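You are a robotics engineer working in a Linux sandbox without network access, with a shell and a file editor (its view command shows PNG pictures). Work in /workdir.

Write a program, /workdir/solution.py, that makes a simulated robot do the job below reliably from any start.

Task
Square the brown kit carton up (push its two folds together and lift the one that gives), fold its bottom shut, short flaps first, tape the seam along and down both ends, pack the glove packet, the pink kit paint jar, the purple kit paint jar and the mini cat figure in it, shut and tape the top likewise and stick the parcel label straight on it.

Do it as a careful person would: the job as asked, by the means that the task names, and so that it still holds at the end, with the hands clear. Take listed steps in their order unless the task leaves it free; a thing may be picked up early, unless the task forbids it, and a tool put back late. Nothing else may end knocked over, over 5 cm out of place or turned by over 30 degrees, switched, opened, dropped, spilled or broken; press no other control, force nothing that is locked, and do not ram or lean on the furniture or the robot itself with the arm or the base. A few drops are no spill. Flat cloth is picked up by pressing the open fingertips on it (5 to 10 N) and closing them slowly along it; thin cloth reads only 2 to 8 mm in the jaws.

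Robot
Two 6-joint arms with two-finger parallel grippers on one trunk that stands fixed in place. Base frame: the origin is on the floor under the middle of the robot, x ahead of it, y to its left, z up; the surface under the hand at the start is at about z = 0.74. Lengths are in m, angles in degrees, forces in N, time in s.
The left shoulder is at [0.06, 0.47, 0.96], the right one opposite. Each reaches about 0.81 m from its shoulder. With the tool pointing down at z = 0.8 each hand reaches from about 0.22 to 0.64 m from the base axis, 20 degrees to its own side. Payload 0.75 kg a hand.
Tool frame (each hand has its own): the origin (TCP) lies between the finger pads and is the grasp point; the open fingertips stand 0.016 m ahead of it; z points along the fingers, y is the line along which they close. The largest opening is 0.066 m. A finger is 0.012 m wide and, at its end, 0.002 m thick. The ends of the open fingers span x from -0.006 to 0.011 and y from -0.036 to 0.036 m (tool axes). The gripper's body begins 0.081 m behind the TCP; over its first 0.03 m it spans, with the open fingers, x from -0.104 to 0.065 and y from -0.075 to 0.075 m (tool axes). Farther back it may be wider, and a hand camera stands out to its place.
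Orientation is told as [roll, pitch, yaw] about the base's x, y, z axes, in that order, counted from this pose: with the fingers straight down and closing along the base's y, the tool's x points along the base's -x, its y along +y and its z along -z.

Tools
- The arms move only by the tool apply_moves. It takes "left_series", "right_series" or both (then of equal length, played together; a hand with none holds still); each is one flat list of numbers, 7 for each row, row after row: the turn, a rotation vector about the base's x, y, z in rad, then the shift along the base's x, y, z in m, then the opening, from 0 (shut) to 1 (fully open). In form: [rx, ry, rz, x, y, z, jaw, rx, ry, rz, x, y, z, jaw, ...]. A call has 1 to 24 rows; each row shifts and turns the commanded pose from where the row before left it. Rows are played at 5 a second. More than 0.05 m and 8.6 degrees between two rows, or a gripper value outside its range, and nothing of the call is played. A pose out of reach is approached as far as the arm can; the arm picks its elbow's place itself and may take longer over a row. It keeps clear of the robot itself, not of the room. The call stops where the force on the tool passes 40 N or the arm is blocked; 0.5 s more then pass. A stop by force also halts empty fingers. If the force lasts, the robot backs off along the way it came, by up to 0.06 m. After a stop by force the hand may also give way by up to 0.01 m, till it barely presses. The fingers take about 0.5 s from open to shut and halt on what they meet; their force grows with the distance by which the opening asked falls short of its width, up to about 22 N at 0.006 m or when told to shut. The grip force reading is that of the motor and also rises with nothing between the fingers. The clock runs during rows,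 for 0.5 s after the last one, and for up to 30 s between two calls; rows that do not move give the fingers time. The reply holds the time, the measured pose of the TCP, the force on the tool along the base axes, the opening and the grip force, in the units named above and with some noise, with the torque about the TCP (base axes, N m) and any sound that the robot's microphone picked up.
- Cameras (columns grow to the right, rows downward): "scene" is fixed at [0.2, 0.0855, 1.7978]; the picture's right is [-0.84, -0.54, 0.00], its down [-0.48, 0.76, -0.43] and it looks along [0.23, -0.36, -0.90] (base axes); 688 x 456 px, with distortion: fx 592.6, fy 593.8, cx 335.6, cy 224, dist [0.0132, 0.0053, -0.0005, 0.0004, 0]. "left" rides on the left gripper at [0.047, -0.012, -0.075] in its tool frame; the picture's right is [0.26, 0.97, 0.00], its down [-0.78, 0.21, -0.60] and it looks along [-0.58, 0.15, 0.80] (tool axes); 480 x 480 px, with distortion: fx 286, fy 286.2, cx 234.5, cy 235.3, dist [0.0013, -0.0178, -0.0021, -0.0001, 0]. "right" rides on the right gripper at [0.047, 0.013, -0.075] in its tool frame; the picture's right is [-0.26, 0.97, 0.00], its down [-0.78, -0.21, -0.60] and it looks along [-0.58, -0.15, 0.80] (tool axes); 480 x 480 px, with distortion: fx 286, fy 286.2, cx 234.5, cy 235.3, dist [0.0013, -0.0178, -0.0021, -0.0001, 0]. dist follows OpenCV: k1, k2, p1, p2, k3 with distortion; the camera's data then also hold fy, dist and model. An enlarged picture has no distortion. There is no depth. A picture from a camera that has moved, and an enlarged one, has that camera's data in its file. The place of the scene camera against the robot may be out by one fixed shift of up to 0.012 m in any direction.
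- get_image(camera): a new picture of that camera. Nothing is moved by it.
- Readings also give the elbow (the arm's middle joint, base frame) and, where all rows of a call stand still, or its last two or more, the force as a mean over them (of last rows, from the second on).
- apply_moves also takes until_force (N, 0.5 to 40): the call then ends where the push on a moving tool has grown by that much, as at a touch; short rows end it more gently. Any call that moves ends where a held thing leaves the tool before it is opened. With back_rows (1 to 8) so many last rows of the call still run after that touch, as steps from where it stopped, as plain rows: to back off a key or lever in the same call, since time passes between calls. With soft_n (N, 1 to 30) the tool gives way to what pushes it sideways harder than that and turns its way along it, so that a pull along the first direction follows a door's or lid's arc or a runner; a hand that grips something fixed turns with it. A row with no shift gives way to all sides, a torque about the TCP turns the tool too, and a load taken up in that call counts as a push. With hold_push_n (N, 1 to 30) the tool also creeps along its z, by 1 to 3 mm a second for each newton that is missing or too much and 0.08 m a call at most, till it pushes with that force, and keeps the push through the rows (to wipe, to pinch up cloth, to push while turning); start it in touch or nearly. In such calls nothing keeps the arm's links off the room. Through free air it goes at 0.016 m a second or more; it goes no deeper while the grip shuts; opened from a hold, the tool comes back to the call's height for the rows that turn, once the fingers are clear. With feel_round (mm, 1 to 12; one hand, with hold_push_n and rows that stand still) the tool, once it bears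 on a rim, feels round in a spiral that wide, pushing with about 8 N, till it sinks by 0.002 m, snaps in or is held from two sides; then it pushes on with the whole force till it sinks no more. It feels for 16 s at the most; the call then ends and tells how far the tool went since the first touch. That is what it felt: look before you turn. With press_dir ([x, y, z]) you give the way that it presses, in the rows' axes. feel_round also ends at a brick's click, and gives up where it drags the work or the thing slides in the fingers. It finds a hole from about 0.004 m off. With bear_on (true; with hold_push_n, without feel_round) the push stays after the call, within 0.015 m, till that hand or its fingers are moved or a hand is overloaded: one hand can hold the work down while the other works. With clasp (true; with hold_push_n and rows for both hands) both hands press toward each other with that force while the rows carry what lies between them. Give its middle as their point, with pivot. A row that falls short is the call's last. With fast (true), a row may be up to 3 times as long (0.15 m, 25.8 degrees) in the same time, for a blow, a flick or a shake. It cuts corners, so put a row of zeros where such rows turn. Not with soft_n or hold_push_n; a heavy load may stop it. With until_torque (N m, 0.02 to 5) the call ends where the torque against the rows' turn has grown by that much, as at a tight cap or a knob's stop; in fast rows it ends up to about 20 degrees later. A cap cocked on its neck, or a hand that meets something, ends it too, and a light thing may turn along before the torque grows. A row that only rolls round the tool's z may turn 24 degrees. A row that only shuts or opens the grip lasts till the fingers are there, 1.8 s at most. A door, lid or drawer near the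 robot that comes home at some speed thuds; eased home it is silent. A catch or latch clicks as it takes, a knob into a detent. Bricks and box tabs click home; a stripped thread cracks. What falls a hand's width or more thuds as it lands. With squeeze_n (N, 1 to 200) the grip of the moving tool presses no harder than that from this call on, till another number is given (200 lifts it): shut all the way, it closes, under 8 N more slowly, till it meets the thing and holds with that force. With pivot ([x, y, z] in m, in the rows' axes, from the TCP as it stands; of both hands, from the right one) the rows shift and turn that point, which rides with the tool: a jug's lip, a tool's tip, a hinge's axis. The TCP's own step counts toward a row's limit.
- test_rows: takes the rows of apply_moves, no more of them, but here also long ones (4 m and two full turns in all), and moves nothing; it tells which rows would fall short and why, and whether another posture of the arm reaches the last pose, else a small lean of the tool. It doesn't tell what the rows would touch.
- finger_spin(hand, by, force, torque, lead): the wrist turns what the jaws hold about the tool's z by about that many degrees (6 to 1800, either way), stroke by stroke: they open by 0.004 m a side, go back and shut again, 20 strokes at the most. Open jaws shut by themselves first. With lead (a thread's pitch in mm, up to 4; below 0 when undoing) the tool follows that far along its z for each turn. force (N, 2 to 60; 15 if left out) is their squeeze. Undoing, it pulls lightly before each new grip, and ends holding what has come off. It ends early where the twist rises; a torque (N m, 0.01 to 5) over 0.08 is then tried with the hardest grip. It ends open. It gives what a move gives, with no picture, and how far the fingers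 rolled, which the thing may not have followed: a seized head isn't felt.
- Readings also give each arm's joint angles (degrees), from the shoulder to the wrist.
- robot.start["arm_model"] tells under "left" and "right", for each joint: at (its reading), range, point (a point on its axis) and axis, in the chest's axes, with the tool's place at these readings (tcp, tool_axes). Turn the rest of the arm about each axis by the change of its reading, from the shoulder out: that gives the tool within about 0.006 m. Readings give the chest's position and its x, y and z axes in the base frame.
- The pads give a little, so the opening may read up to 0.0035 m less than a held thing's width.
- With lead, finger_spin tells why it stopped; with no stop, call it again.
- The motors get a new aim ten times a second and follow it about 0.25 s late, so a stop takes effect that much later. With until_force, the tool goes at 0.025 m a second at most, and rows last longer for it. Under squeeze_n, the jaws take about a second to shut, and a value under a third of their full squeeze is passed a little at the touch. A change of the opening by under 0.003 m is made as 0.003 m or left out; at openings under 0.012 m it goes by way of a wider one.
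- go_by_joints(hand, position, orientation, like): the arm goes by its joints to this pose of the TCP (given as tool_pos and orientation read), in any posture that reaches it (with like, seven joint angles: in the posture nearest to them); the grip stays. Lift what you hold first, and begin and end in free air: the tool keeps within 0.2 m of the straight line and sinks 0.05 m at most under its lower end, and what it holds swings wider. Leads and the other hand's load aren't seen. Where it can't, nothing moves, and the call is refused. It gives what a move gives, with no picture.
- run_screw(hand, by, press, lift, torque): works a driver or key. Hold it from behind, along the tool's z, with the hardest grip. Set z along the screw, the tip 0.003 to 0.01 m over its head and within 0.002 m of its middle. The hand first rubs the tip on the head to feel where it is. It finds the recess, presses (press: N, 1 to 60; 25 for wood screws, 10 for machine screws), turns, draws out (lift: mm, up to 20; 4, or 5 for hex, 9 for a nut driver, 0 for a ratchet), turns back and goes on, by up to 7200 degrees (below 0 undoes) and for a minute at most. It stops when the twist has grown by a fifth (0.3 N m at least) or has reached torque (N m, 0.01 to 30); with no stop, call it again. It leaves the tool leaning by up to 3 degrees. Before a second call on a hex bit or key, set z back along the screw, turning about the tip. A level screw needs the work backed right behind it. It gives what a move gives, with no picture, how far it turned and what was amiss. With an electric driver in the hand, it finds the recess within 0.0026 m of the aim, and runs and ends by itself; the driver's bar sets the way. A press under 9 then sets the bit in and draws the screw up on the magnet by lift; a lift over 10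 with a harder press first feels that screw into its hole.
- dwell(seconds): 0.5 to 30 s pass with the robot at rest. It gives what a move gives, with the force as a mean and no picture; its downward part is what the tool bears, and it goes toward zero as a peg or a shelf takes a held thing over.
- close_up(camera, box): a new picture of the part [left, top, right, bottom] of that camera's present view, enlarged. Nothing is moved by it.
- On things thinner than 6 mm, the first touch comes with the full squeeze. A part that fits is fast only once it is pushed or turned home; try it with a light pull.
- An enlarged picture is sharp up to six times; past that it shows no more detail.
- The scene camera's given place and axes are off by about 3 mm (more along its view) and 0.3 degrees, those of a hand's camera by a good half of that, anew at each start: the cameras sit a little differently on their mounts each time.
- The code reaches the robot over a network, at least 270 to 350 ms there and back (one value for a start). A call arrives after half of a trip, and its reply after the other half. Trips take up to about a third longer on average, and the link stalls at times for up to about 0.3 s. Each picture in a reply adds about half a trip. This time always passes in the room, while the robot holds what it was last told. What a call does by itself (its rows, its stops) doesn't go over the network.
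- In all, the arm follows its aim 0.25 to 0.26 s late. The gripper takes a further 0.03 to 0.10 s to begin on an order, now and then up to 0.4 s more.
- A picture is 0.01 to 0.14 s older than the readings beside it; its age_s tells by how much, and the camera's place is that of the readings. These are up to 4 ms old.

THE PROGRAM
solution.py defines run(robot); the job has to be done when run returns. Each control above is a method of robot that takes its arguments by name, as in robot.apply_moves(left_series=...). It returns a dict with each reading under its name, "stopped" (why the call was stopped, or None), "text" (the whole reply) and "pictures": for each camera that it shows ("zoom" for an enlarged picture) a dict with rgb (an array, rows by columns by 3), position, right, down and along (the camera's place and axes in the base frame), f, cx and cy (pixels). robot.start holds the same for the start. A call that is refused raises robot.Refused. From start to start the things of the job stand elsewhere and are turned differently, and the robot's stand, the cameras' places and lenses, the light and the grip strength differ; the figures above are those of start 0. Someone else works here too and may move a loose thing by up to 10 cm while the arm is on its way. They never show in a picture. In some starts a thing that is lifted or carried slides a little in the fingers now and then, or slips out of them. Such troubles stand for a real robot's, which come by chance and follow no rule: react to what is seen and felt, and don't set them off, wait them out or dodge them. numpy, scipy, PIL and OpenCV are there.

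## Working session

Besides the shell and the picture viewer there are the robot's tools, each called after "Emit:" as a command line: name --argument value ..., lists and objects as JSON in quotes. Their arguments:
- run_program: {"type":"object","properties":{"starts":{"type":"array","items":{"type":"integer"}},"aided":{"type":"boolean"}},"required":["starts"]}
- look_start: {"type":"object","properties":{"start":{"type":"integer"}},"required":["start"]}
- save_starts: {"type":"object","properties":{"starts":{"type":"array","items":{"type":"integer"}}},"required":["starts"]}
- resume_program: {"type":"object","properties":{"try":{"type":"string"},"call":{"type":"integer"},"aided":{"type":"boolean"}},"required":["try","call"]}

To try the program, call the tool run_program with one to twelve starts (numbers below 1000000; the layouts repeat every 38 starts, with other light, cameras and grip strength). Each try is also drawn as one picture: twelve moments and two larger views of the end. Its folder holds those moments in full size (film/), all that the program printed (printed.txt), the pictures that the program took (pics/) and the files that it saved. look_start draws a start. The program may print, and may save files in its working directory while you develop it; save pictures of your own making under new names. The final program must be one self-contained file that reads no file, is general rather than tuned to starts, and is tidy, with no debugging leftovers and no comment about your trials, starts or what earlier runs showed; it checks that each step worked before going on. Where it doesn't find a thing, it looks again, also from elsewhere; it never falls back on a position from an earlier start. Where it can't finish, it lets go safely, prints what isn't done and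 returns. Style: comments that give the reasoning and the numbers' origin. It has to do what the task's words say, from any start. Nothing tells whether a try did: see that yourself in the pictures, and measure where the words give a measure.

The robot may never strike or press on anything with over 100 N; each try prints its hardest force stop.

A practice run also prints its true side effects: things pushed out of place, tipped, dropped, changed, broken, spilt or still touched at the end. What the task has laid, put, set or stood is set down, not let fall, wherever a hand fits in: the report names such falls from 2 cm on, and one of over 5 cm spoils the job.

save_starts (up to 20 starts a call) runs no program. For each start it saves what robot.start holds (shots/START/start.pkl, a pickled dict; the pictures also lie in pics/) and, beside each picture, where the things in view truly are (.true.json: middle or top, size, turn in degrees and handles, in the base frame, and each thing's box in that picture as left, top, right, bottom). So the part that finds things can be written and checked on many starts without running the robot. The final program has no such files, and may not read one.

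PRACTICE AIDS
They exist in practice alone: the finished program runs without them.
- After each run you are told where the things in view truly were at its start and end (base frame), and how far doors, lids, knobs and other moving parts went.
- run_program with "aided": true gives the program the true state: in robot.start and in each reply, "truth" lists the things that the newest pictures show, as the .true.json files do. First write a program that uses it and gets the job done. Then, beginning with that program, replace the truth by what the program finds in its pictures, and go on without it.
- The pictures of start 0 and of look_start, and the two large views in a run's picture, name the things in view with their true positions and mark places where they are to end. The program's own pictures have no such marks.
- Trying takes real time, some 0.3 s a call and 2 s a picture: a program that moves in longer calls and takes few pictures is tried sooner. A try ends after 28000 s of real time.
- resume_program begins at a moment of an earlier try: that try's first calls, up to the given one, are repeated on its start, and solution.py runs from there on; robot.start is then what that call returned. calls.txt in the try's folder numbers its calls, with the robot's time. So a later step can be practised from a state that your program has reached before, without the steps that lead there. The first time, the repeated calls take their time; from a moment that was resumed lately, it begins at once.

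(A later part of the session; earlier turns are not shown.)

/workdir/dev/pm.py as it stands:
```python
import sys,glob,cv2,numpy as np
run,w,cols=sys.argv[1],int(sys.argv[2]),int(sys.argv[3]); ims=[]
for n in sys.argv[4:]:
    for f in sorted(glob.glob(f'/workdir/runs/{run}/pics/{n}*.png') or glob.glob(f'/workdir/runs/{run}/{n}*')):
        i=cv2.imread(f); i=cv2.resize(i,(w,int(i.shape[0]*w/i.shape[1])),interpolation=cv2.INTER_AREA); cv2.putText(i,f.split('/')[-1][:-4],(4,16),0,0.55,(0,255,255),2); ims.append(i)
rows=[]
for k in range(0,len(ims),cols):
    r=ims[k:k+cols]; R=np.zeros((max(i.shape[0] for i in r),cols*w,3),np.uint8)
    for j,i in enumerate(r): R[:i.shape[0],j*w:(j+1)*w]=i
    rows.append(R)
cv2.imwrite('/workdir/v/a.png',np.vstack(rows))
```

View /workdir/v/b.png

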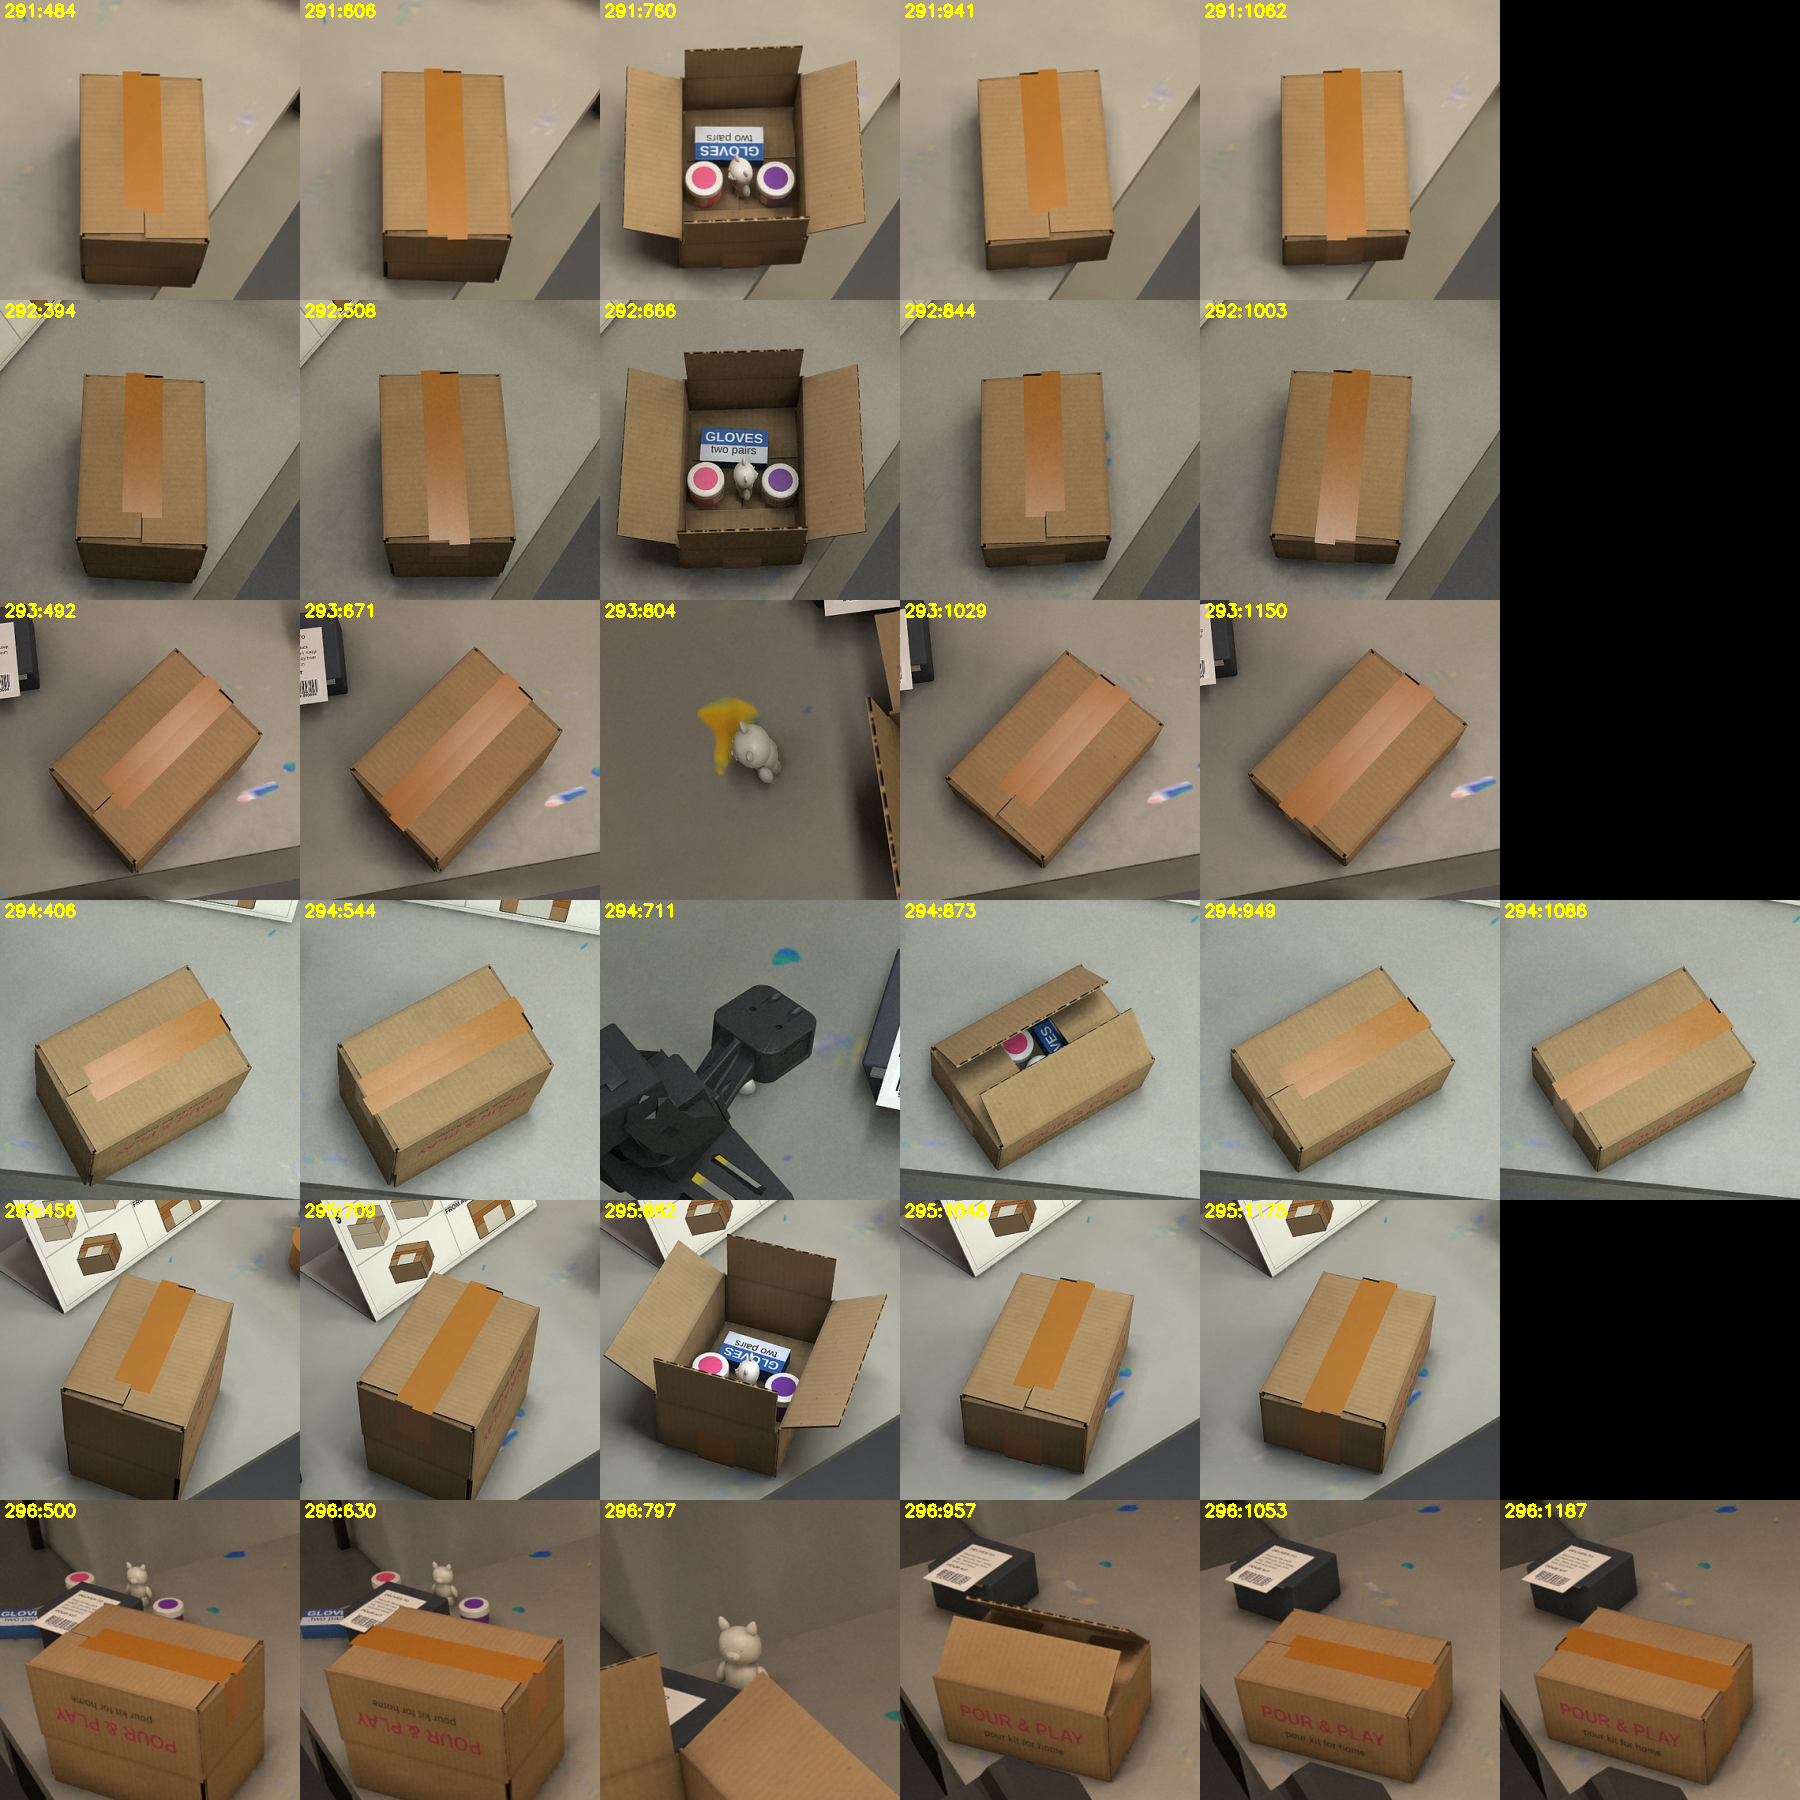

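View /workdir/v/a.png

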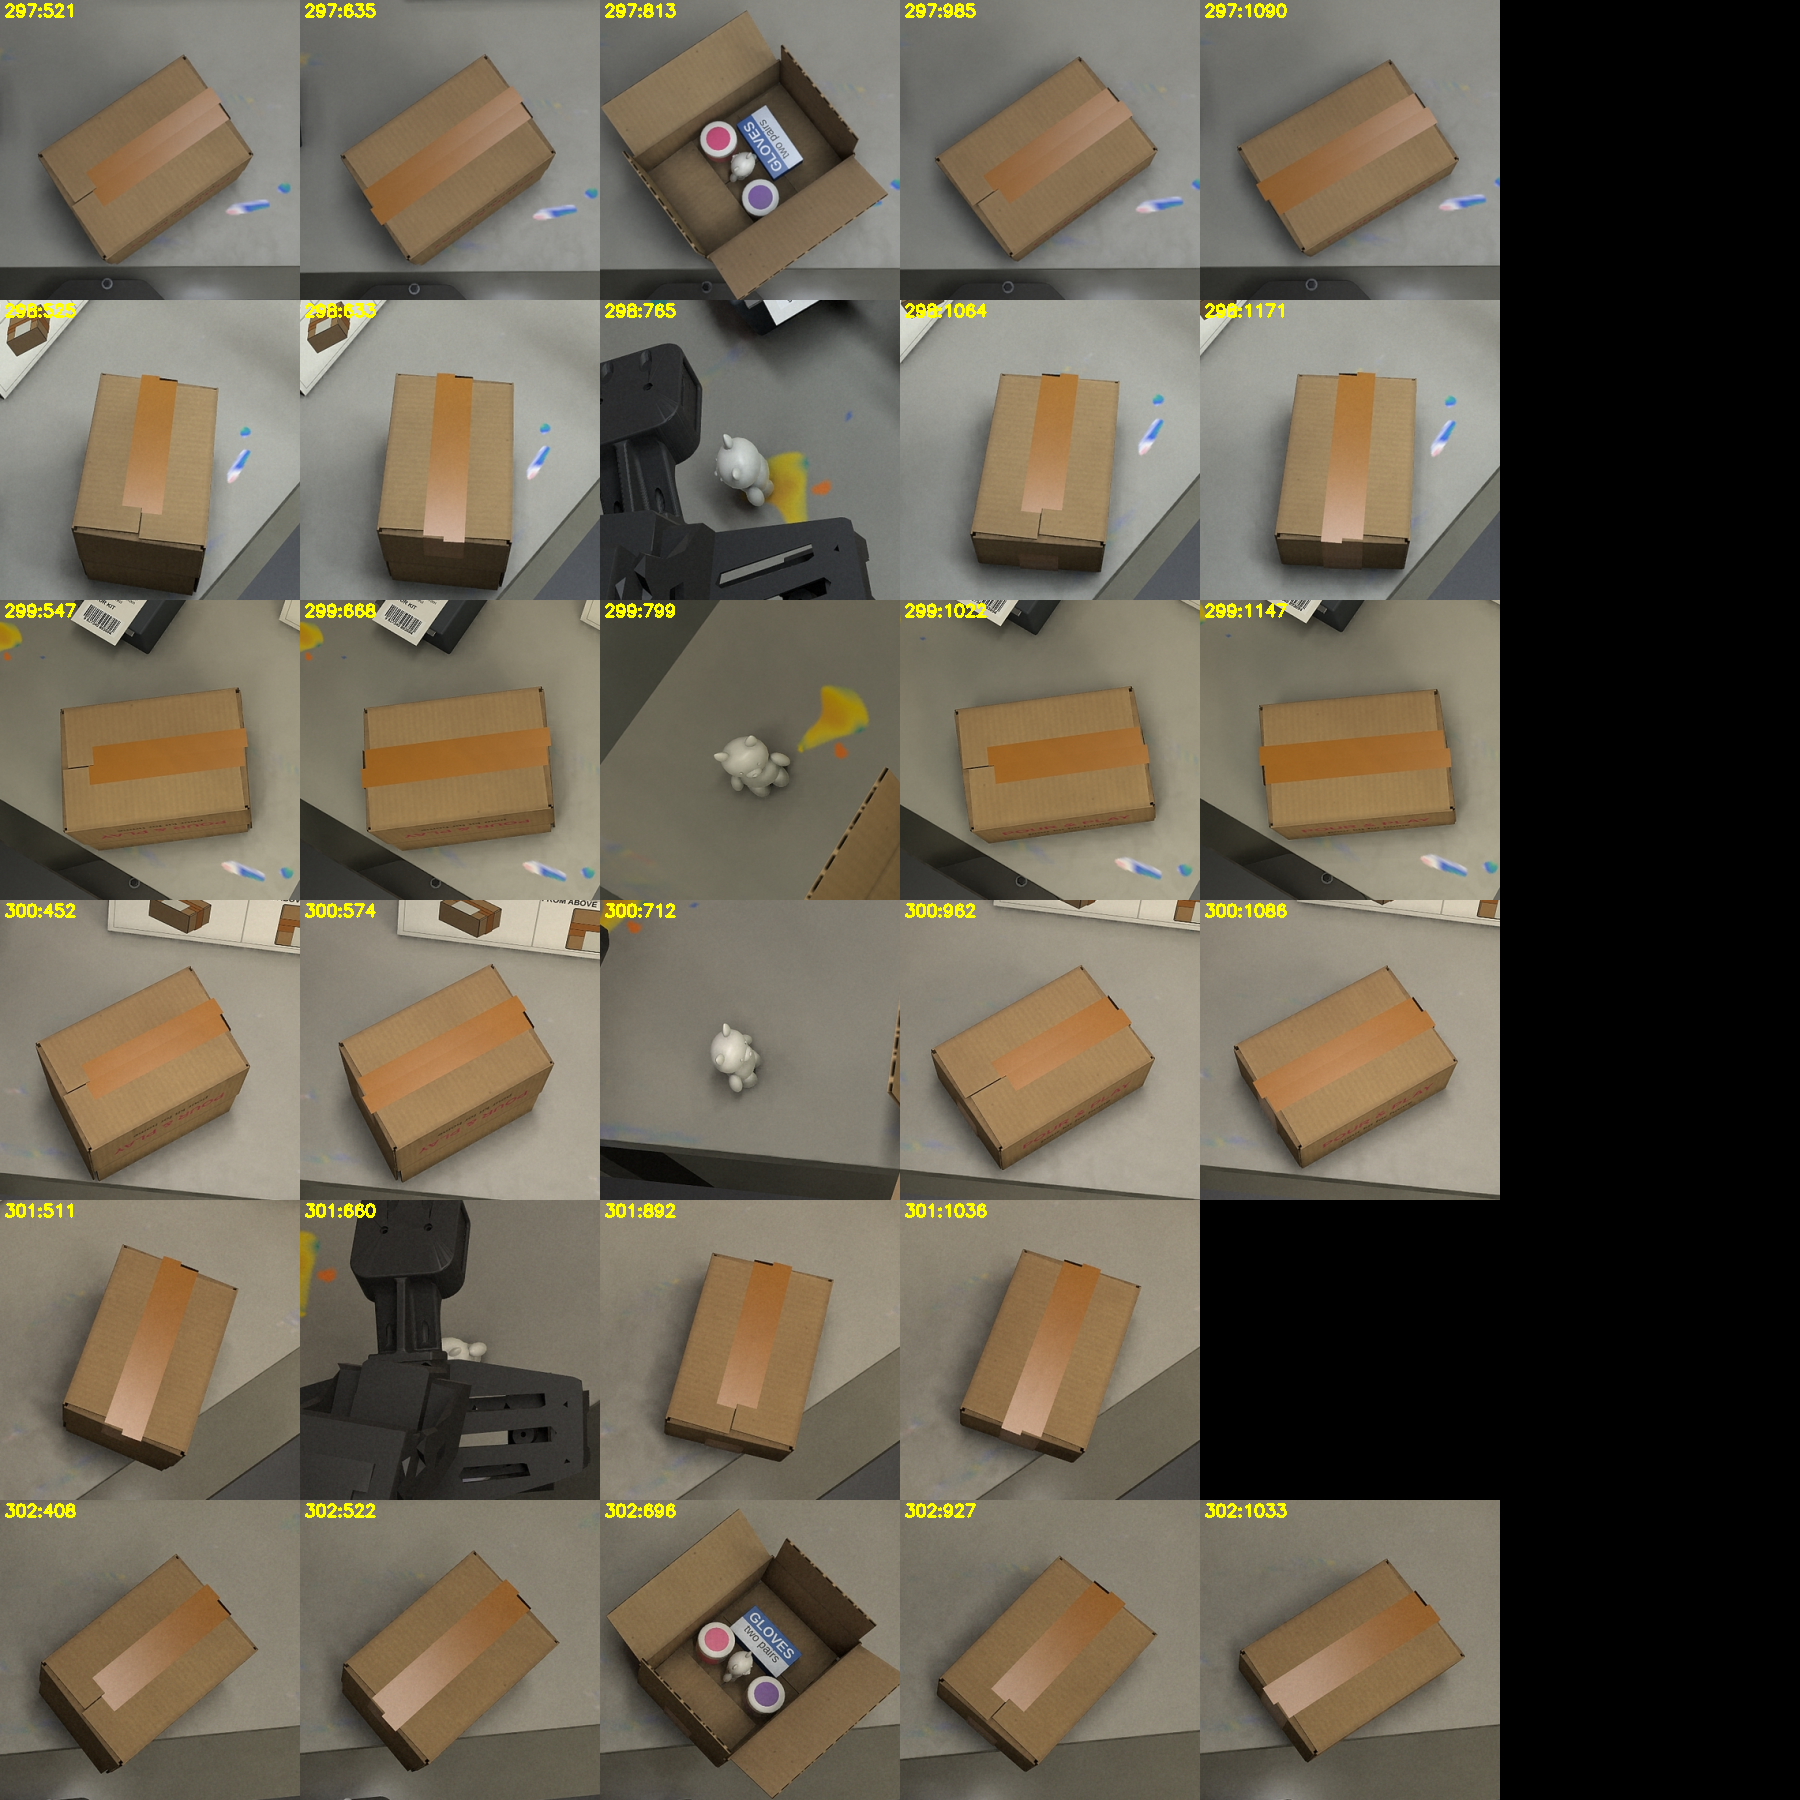

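```bash
cd /workdir && cmp solution.py old/final_142.py && echo same && wc solution.py && ls v | head -30
```

```text
same
  2741  20204 153514 solution.py
a.png
b.png
e0.txt
e1.txt
ends.png
gunsets.pkl
p4.txt
zooms.png
```

View /workdir/v/ends.png

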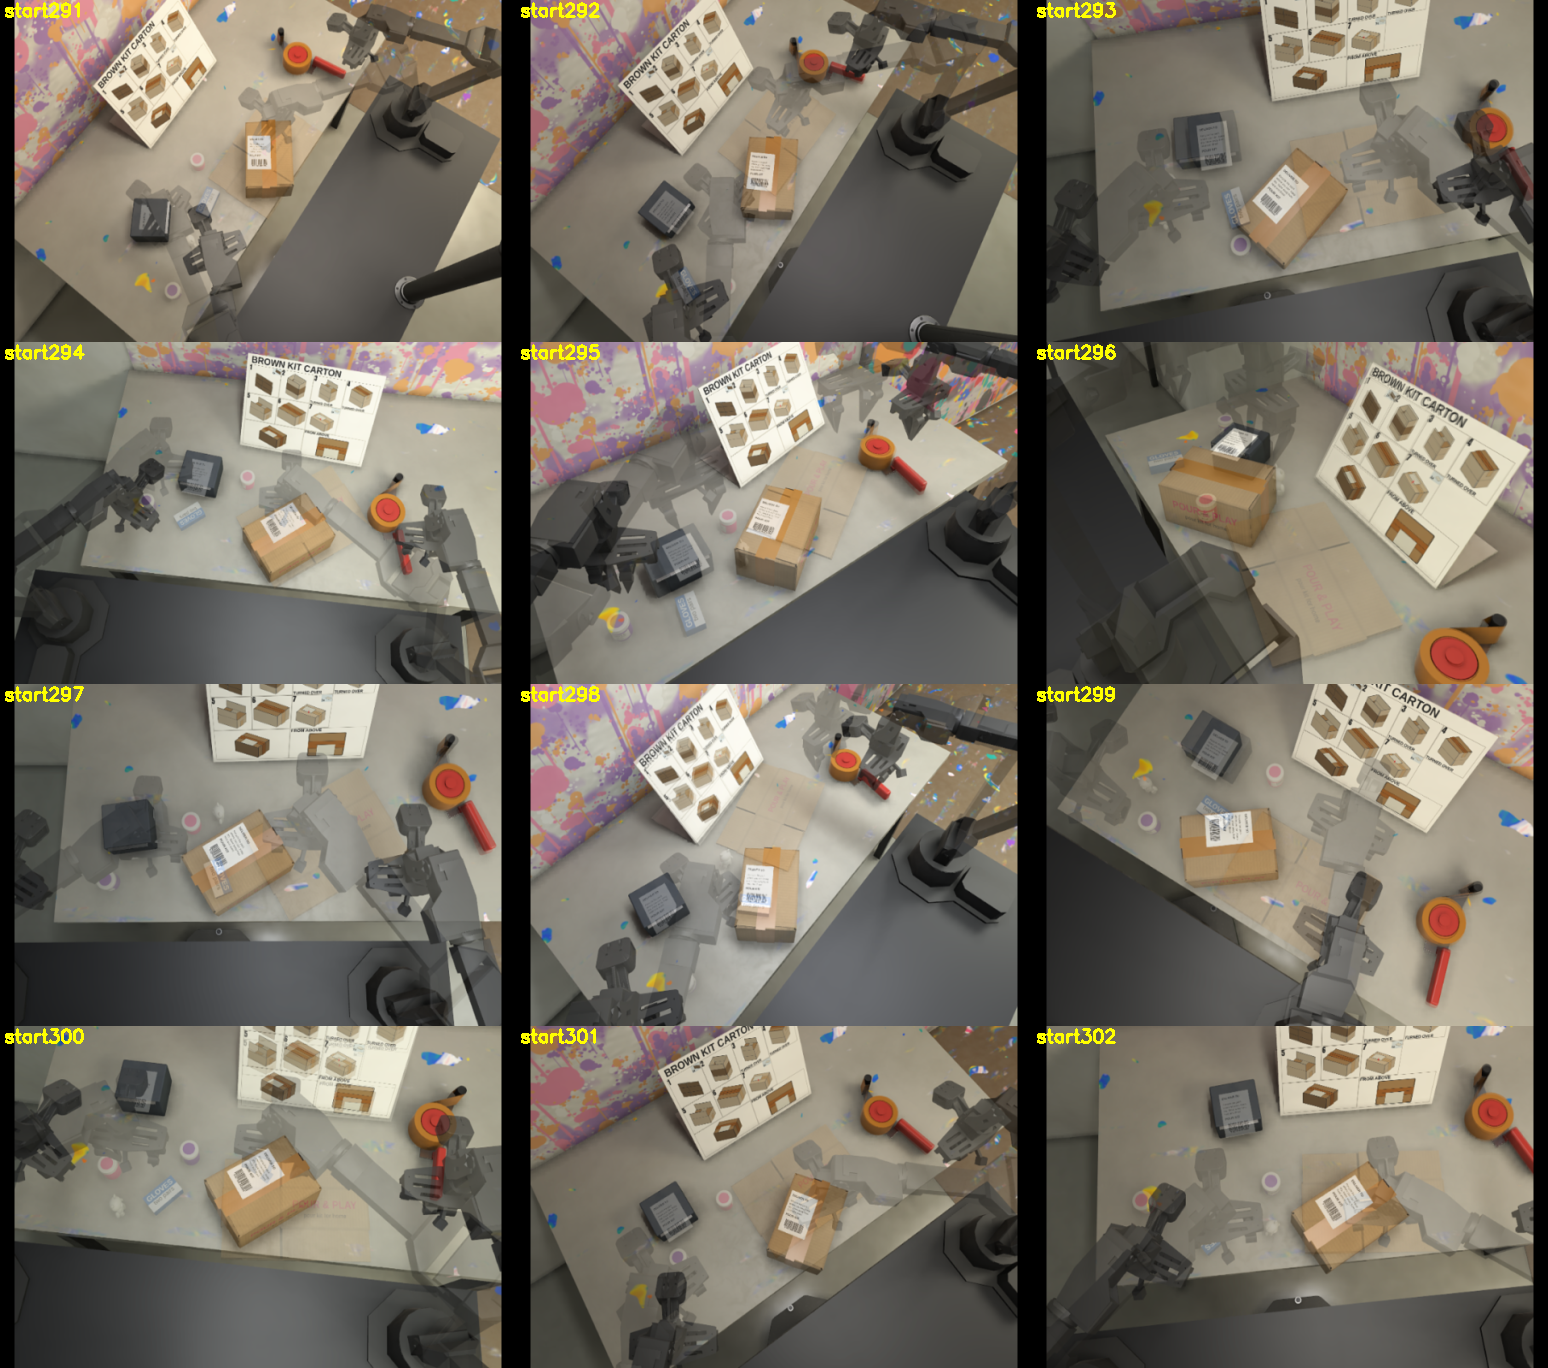

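View /workdir/v/zooms.png

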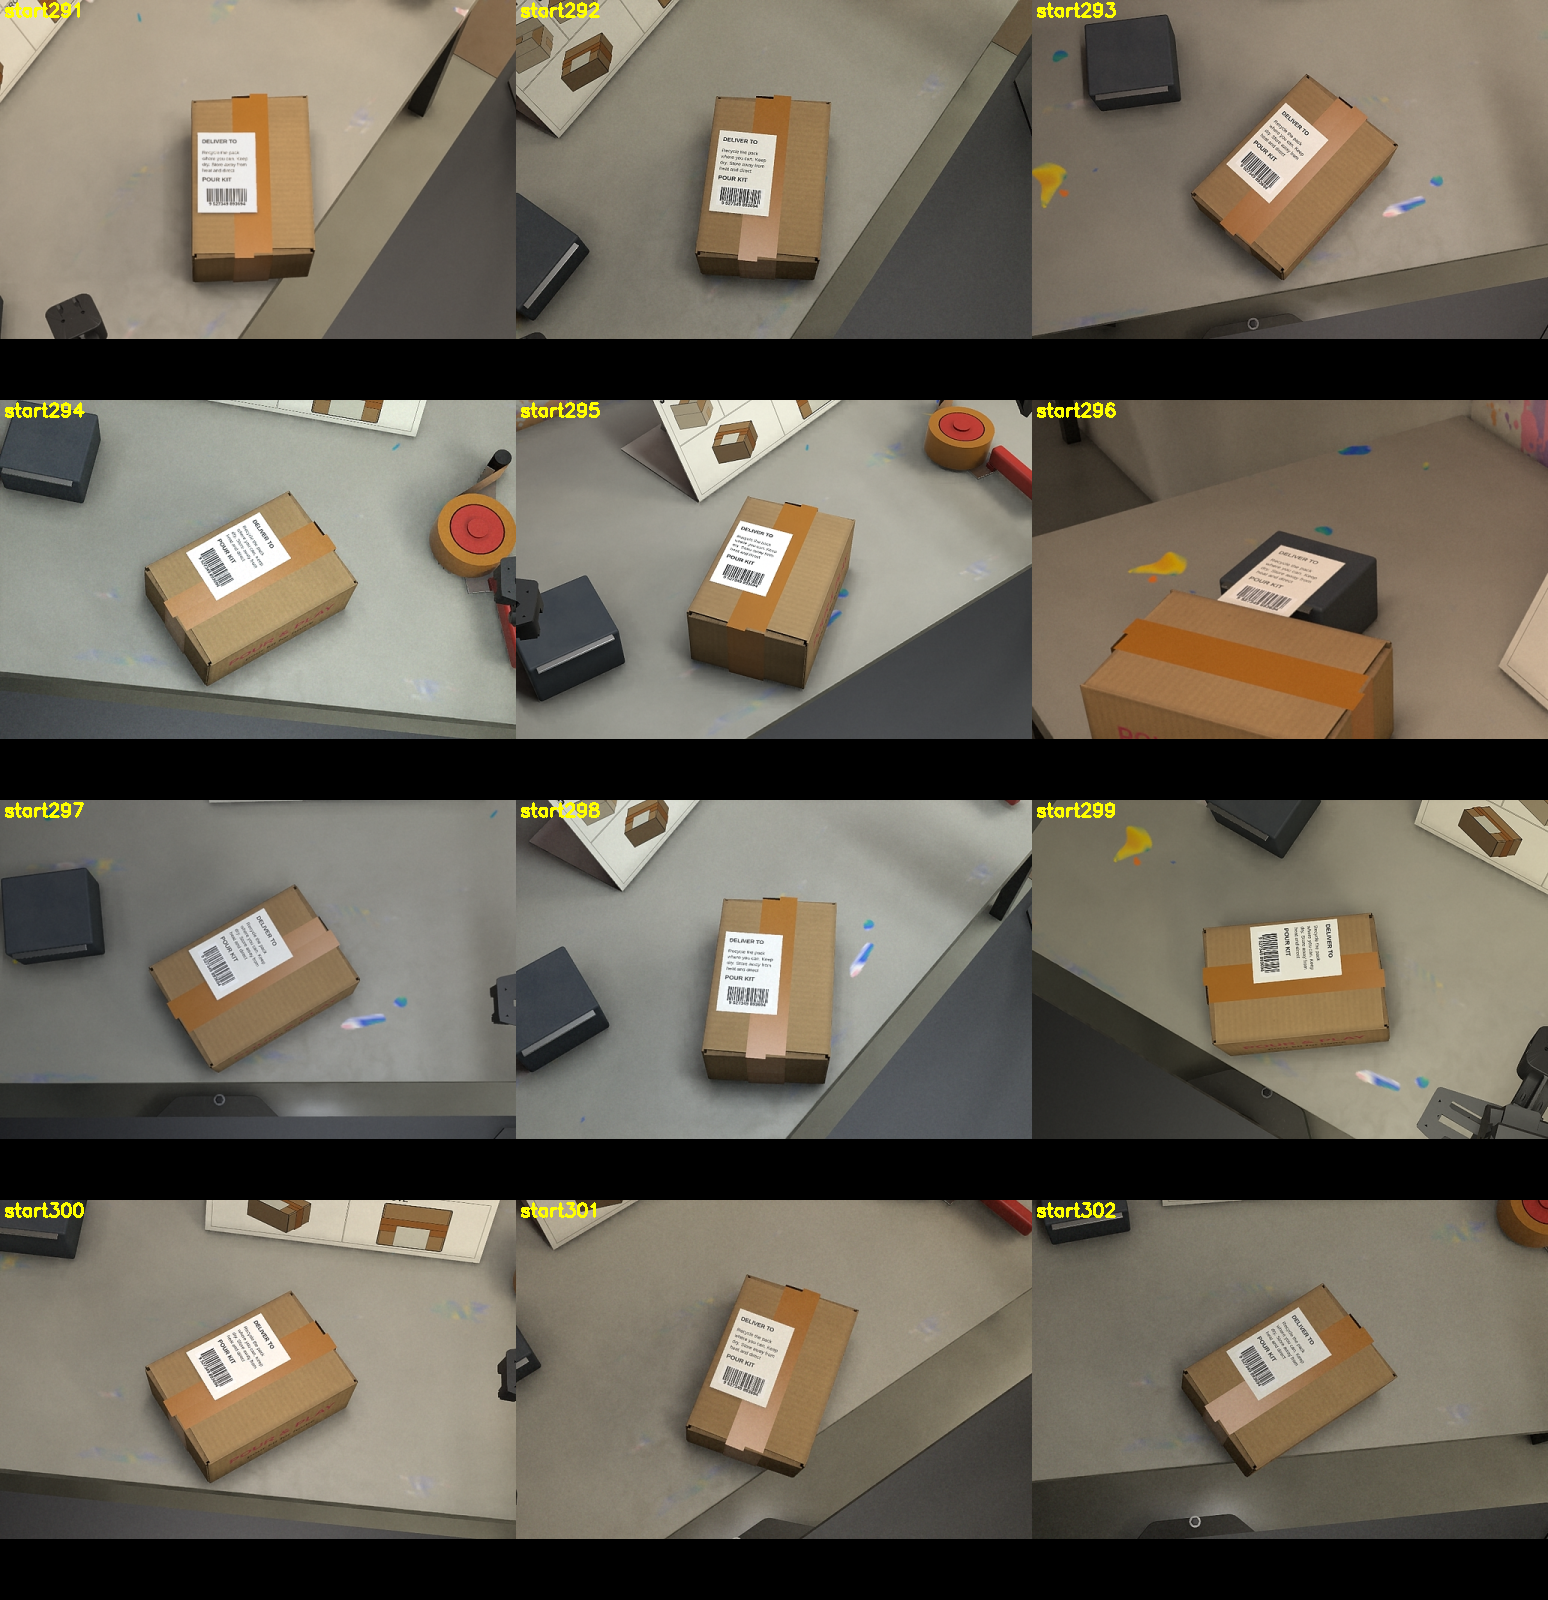

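```bash
cd /workdir && grep -n "def take_label" -A135 src/k_job.py; tail -30 runs/143_start296/printed.txt
```

```text
158:    def take_label(self):
159-        """Peels the label off by the end that juts out, and holds it over the carton."""
160-        def path(*way):
161-            T = self.on_label(self.places[FEEDER] @ pose((0, 0.016 - LABEL_LENGTH / 2, 0)), *way, False)
162-            peeled = shifted(T, 0.06 * (Z - self.places[FEEDER][:3, 1]))
163-            return [shifted(peeled, 0.08 * Z), peeled, shifted(T, -0.045 * T[:3, 2]), T]
164-
165-        def can_lay(way):  # also if the label should turn in the fingers
166-            self.label_hold = way[1:]
167-            return all(self.can_lay(pose(R=rot(Z, turn))) for turn in (-5, 5, 0))
168-
169-        for attempt in range(5):
170-            groups = [list(filter(can_lay, product((20, 30), (1, -1), [aside]))) for aside in (0, -20, 20, -40, 40, -60)]
171-            if not attempt and max(self.rate('left', [path(*way) for way in group], self.around([FEEDER]), 0.025)[0] for group in groups) < 0.004:
172-                self.place_box(self.station(UPRIGHT), within=0.012)
173-                continue
174-            way = self.prefer('left', path, groups, self.around([FEEDER]), 0.025)
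175-            self.travel('left', path(*way)[2], self.around(), 0.025)
176-            if self.check_place(None, FEEDER) is None:
177-                continue
178-            lifted, peeled, before, grip = path(*way)
179-            self.move({'left': before})
180-            self.settle('left')
181-            self.descend('left', grip, 0.04)
182-            self.grip('left', 0, rest=3, squeeze_n=200)
183-            self.move({'left': peeled}, speed=0.04)
184-            self.move({'left': lifted})
185-            self.label_hold = way[1:]
186-            self.left.load = at(inv(self.laying(32, 20, up=0.04)) @ self.box.frame @ HANGING, rectangle(-0.04, 0.04, -0.06, 0.06, 0, 0.012))
187-            self.travel('left', self.laying(32, 20, up=0.04), self.around())
188-            # Seen from low down, the label in the hand may cover the feeder and pass for one that is still there.
189-            feeder = self.places[FEEDER][:3, 3]
190-            if (self.match(FEEDER, [self.look_down(feeder, 0.13)], feeder, 0.02)[0] < SURE[FEEDER]
191-                    or self.find_label(self.look_down(self.box.frame[:3, 3], 0.22), BENT_LABEL, self.box.frame @ HANGING)[0] > 0.45):
192-                self.places[EMPTY] = self.places.pop(FEEDER)
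193-                return
194-            self.left.load = np.zeros((0, 3))
195-        raise Trouble('the label does not come off its feeder')
196-
197-    def laying(self, angle, tilt, radius=0.096, up=0.0, back=0.0):
198-        """The left tool with the label rising at that angle from where its far end belongs."""
199-        tip = LABEL_SPOT + vec(radius * cos(angle) + back - LABEL_LENGTH / 2, 0, radius * sin(angle) + 0.003 + up)
200-        return self.on_label(self.box.frame @ self.label_fix @ standing(*tip, 90), tilt, *self.label_hold, True)
201-
202-    def can_lay(self, fix):
203-        """Adopts this correction of the hand's poses over the carton, and tells whether they are reached."""
204-        self.label_fix = fix
205-        poses = [self.laying(32, 20, up=0.04), self.laying(1, 26), self.laying(1, 26, up=0.03, back=0.09)]
206-        return self.rate('left', [poses], self.things())[0] > 0.002
207-
208-    def find_label(self, view, pattern, near):
209-        score = lambda T: likeness([view], pattern, T)[0]
210-        offsets = product(*[np.arange(-0.018, 0.019, 0.006)] * 2, range(-20, 21, 4))
211-        guesses = sorted((slid(near, p) for p in offsets), key=score)[-3:]
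212-        label = max((refine(score, guess, 3) for guess in guesses), key=score)
213-        return score(label), label
214-
215-    def aim_label(self):
216-        """The label may have turned in the fingers, and the carton may have been moved."""
217-        for _ in range(3):
218-            self.settle('left')
219-            view, frame, fix = self.look_down(self.box.frame[:3, 3], 0.22), self.box.frame, self.label_fix
220-            score, label = self.find_label(view, BENT_LABEL, frame @ HANGING)
221-            sight = self.sight(view)
222-            box = sight.fit([self.box], {})
223-            if sight.believes(box) and sight.score(box) > sight.score(self.box) + 0.3:
224-                self.box = box
225-            if score > 0.35:  # its place along the carton hardly matters, and depends on how it hangs
226-                miss = inv(HANGING) @ inv(frame) @ label
227-                label = frame @ HANGING @ pose(miss[:3, 3] * X, miss[:3, :3])
228-                wanted = HANGING @ inv(label) @ frame @ fix
229-                any(self.can_lay(between(fix, wanted, share)) for share in (1, 0.6, 0.3, 0))
230-            T = self.laying(32, 20, up=0.04)
231-            if norm((T - self.left.goal)[:3, 3]) < 0.003 and norm(turn_between(T, self.left.goal)) < 0.025:
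232-                return
233-            self.travel('left', T, self.around())
234-
235-    def stick_label(self):
236-        """The label hangs by 35 degrees, so its far end touches first and it is laid down about that.
237-        The right hand holds it while the left one draws its finger from the glue, and presses it on."""
238-        def dab(lean, aside, turn, x, rise):
239-            return self.box.frame @ fingers(LABEL_SPOT + vec(x, 0, rise), -(Z + Y * tan(lean) - X * tan(aside)), rot(Z, turn) @ X)
240-
241-        self.aim_label()
242-        self.settle('left')
243-        self.left.load = np.zeros((0, 3))
244-        self.move({'left': [self.laying(*step) for step in ((32, 20, 0.094), (20, 22, 0.095), (10, 24), (1, 26))]}, speed=0.035)
245-        way = self.best('right', lambda *way: [dab(*way, -0.02, 0.04), dab(*way, -0.02, 0.015)],
246-                        product((10, 25, 35), (0, 15, 30), range(0, 360, 45)), self.around(LONG))
247-        self.travel('right', dab(*way, -0.02, 0.03), self.around(), 0)
248-        self.settle('right')
249-        self.move({'right': dab(*way, -0.02, -0.008)}, speed=0.04)
250-        self.grip('left', 0.012, rest=2)
251-        self.move({'left': [self.laying(1, 26, up=0.007, back=back) for back in (0.012, 0.03)]}, speed=0.02)
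252-        self.move({'left': self.laying(1, 26, up=0.03, back=0.09)})
253-        presses = [(x, rise) for x in (0.015, 0.045, -0.045) for rise in (0.015, -0.008, 0.015)]
254-        self.move({'right': [dab(*way, *spot) for spot in [(-0.02, 0.015)] + presses + [(-0.045, 0.05)]]}, speed=0.04)
255-        self.find_box()
256-        self.check_label()
257-
258-    def check_label(self):
259-        spot = self.box.frame @ standing(*LABEL_SPOT, 90)
260-        score, label = self.find_label(self.overview, LABEL, spot)
261-        if score < 0.25 or abs(wrap(heading(label[:3, 0]) - heading(spot[:3, 0]))) > 6:
262-            raise Trouble('the label is not seen to lie straight on the carton')
263-
264-    def give_up(self):
265-        """Sets down what the hands hold and takes them out of the way, as far as that can be done."""
266-        def set_down():
267-            for side, arm in self.arms.items():
268-                if len(arm.load) and (side == 'left' or self.gun_home is None):
269-                    self.lower([side], 2, 0.25)
270-                    self.release(side, OPENING)
271-
272-        for step in (set_down, self.withdraw, self.put_back, lambda: self.go_home(*HANDS)):
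273-            with suppress(Exception):
274-                step()
275-
276-
277-def run(robot):
278-    job = Job(robot)
279-    stages = [('finding the things', [job.survey]),
280-              ('squaring the carton up', [job.make_room, job.square_up]),
281-              ('folding its bottom shut', [job.shut_bottom]),
282-              ('taping the bottom', [job.seal]),
283-              ('packing the four things', [job.swivel, job.flip, job.fill]),
284-              ('shutting and taping the top', [job.shut_top, job.seal]),
285-              ('sticking the label on straight', [job.take_label, job.stick_label]),
286-              ('putting back what was moved aside', [job.put_back])]
287-    for done, (_, steps) in enumerate(stages):
288-        try:
289-            for step in steps:
290-                step()
291-        except Exception as trouble:  # whatever the cause, the hands have to let go
292-            job.give_up()
293-            print(f"Stopped: {trouble}. Not done: {', '.join(name for name, _ in stages[done:])}.")
Stopped: the label does not come off its feeder. Not done: sticking the label on straight, putting back what was moved aside.
```

```bash
cd /workdir && ls runs/143_start296/pics | grep png | tail -50; python3 dev/pm.py 143_start296 500 4 1190 1201 1202 1204 1213 1214 1256 1273; grep -n "def check_place" -A70 src/e_eyes.py
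```

```text
1238_zoom.png
1240_zoom.png
1249_zoom.png
1250_zoom.png
1256_zoom.png
1273_zoom.png
145_left.png
166_zoom.png
171_zoom.png
173_left.png
175_left.png
180_right.png
182_right.png
188_zoom.png
207_zoom.png
221_zoom.png
276_zoom.png
327_zoom.png
363_zoom.png
373_zoom.png
419_zoom.png
425_right.png
436_zoom.png
500_zoom.png
520_zoom.png
538_zoom.png
555_zoom.png
558_right.png
569_zoom.png
630_zoom.png
650_zoom.png
667_zoom.png
686_zoom.png
709_zoom.png
729_zoom.png
732_left.png
750_left.png
773_left.png
795_left.png
797_zoom.png
799_left.png
801_left.png
803_left.png
805_left.png
808_left.png
842_zoom.png
898_zoom.png
957_zoom.png
961_right.png
975_zoom.png
274:    def check_place(self, side, name):
275-        """Looks at a thing from the hand just over it, or else from the scene camera. Gives the move
276-        from its supposed place to its true one, or None if the way to it has to be planned anew."""
277-        old = self.places[name]
278-        view = self.look(side) if side else self.look_down(old[:3, 3], 0.17)
279-        # Someone may have moved it by 10 cm. One picture doesn't do to find the cat that far off.
280-        score, frame = max((self.match(name, [view], old[:3, 3], radius, fallen=[toppled(old)])
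281-                            for radius in (0.02, 0.11)[:2 - (name == CAT)]), key=lambda match: match[0])
282-        behind_arm = not side and likeness([view], LOOKS[name][2][:1], old)[1] < 0.5
283-        if score >= SURE[name] and not behind_arm:
284-            self.places[name] = slid(old, (*(frame - old)[:2, 3], wrap(heading(frame[:3, 0]) - heading(old[:3, 0]), 180)))
285-        elif old is not self.confirmed:
286-            self.find_again(name)
287-            if norm((self.places[name] - old)[:2, 3]) < 0.01:  # it is there, but shows badly from above
288-                self.confirmed = self.places[name]
289-            return None
290-        return self.places[name] @ inv(old) if norm((self.places[name] - old)[:2, 3]) < 0.025 else None
291-
292-    def calibrate(self, views, first):
293-        """Fits the errors of the arms and cameras, so that all views agree on the flat carton's
294-        edges. The spreads are those that the robot's description gives, in degrees and mm."""
295-        arm_spread = [0.7, 0.4, 0.4, 2.5, 1.5, 2.5] + [3] * 3 + [0.15] * 3 + [1.5] * 3 + [0.2] * 3
296-        spread = vec(30, 30, 10, *[8] * 3, *[0.3] * 3, *arm_spread * 2)
297-        edges, self.box = flat_edges(), Tube(first)
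298-
299-        def adopt(p):
300-            self.box.frame = slid(first, p[:3] * (0.001, 0.001, 1))
301-            self.overhead_fix = nudge(p[3:9], self.overhead.given[:3, 3])
302-            for (side, arm), (zero, base, mount) in zip(self.arms.items(), p[9:].reshape(2, 3, 6)):
303-                arm.zero, arm.base, self.mount_fix[side] = zero, nudge(base, SHOULDER[side]), nudge(mount)
304-            for view in views:
305-                self.place_camera(view)
306-
307-        def misses(p):
308-            adopt(p)
309-            points = at(self.box.frame, edges[:, 0])
310-            return [((view.pixels(points[found]) - pixels[found]) * normals[found]).sum(1)
311-                    for view, (found, pixels, normals) in zip(views, steps)]
312-
313-        def costs(p):
314-            # Edges that were mistaken for others weigh little; neighbours share their errors.
315-            miss, scale = np.concatenate(misses(p)), reach / 5
316-            return np.r_[np.sign(miss) * scale * np.sqrt(np.log1p((miss / scale) ** 2)) / 2, p / spread]
317-
318-        p = np.zeros(len(spread))
319-        images = [tint(view, 'brown') * np.exp(np.minimum(view.colours[..., 0], 0)) for view in views]
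320-        for reach in (40, 25, 12, 5, 3):
321-            adopt(p)
322-            steps = [find_steps(view, image, at(self.box.frame, edges), reach, 0.15) for view, image in zip(views, images)]
323-            p = least_squares(costs, p, x_scale=spread, max_nfev=6).x
324-        good = [(view.side, (np.abs(miss) < 1).sum()) for view, miss in zip(views, misses(p))]
325-        return all(sum(count for other, count in good if other == side) > 100 for side in HANDS)
326-
327-
```

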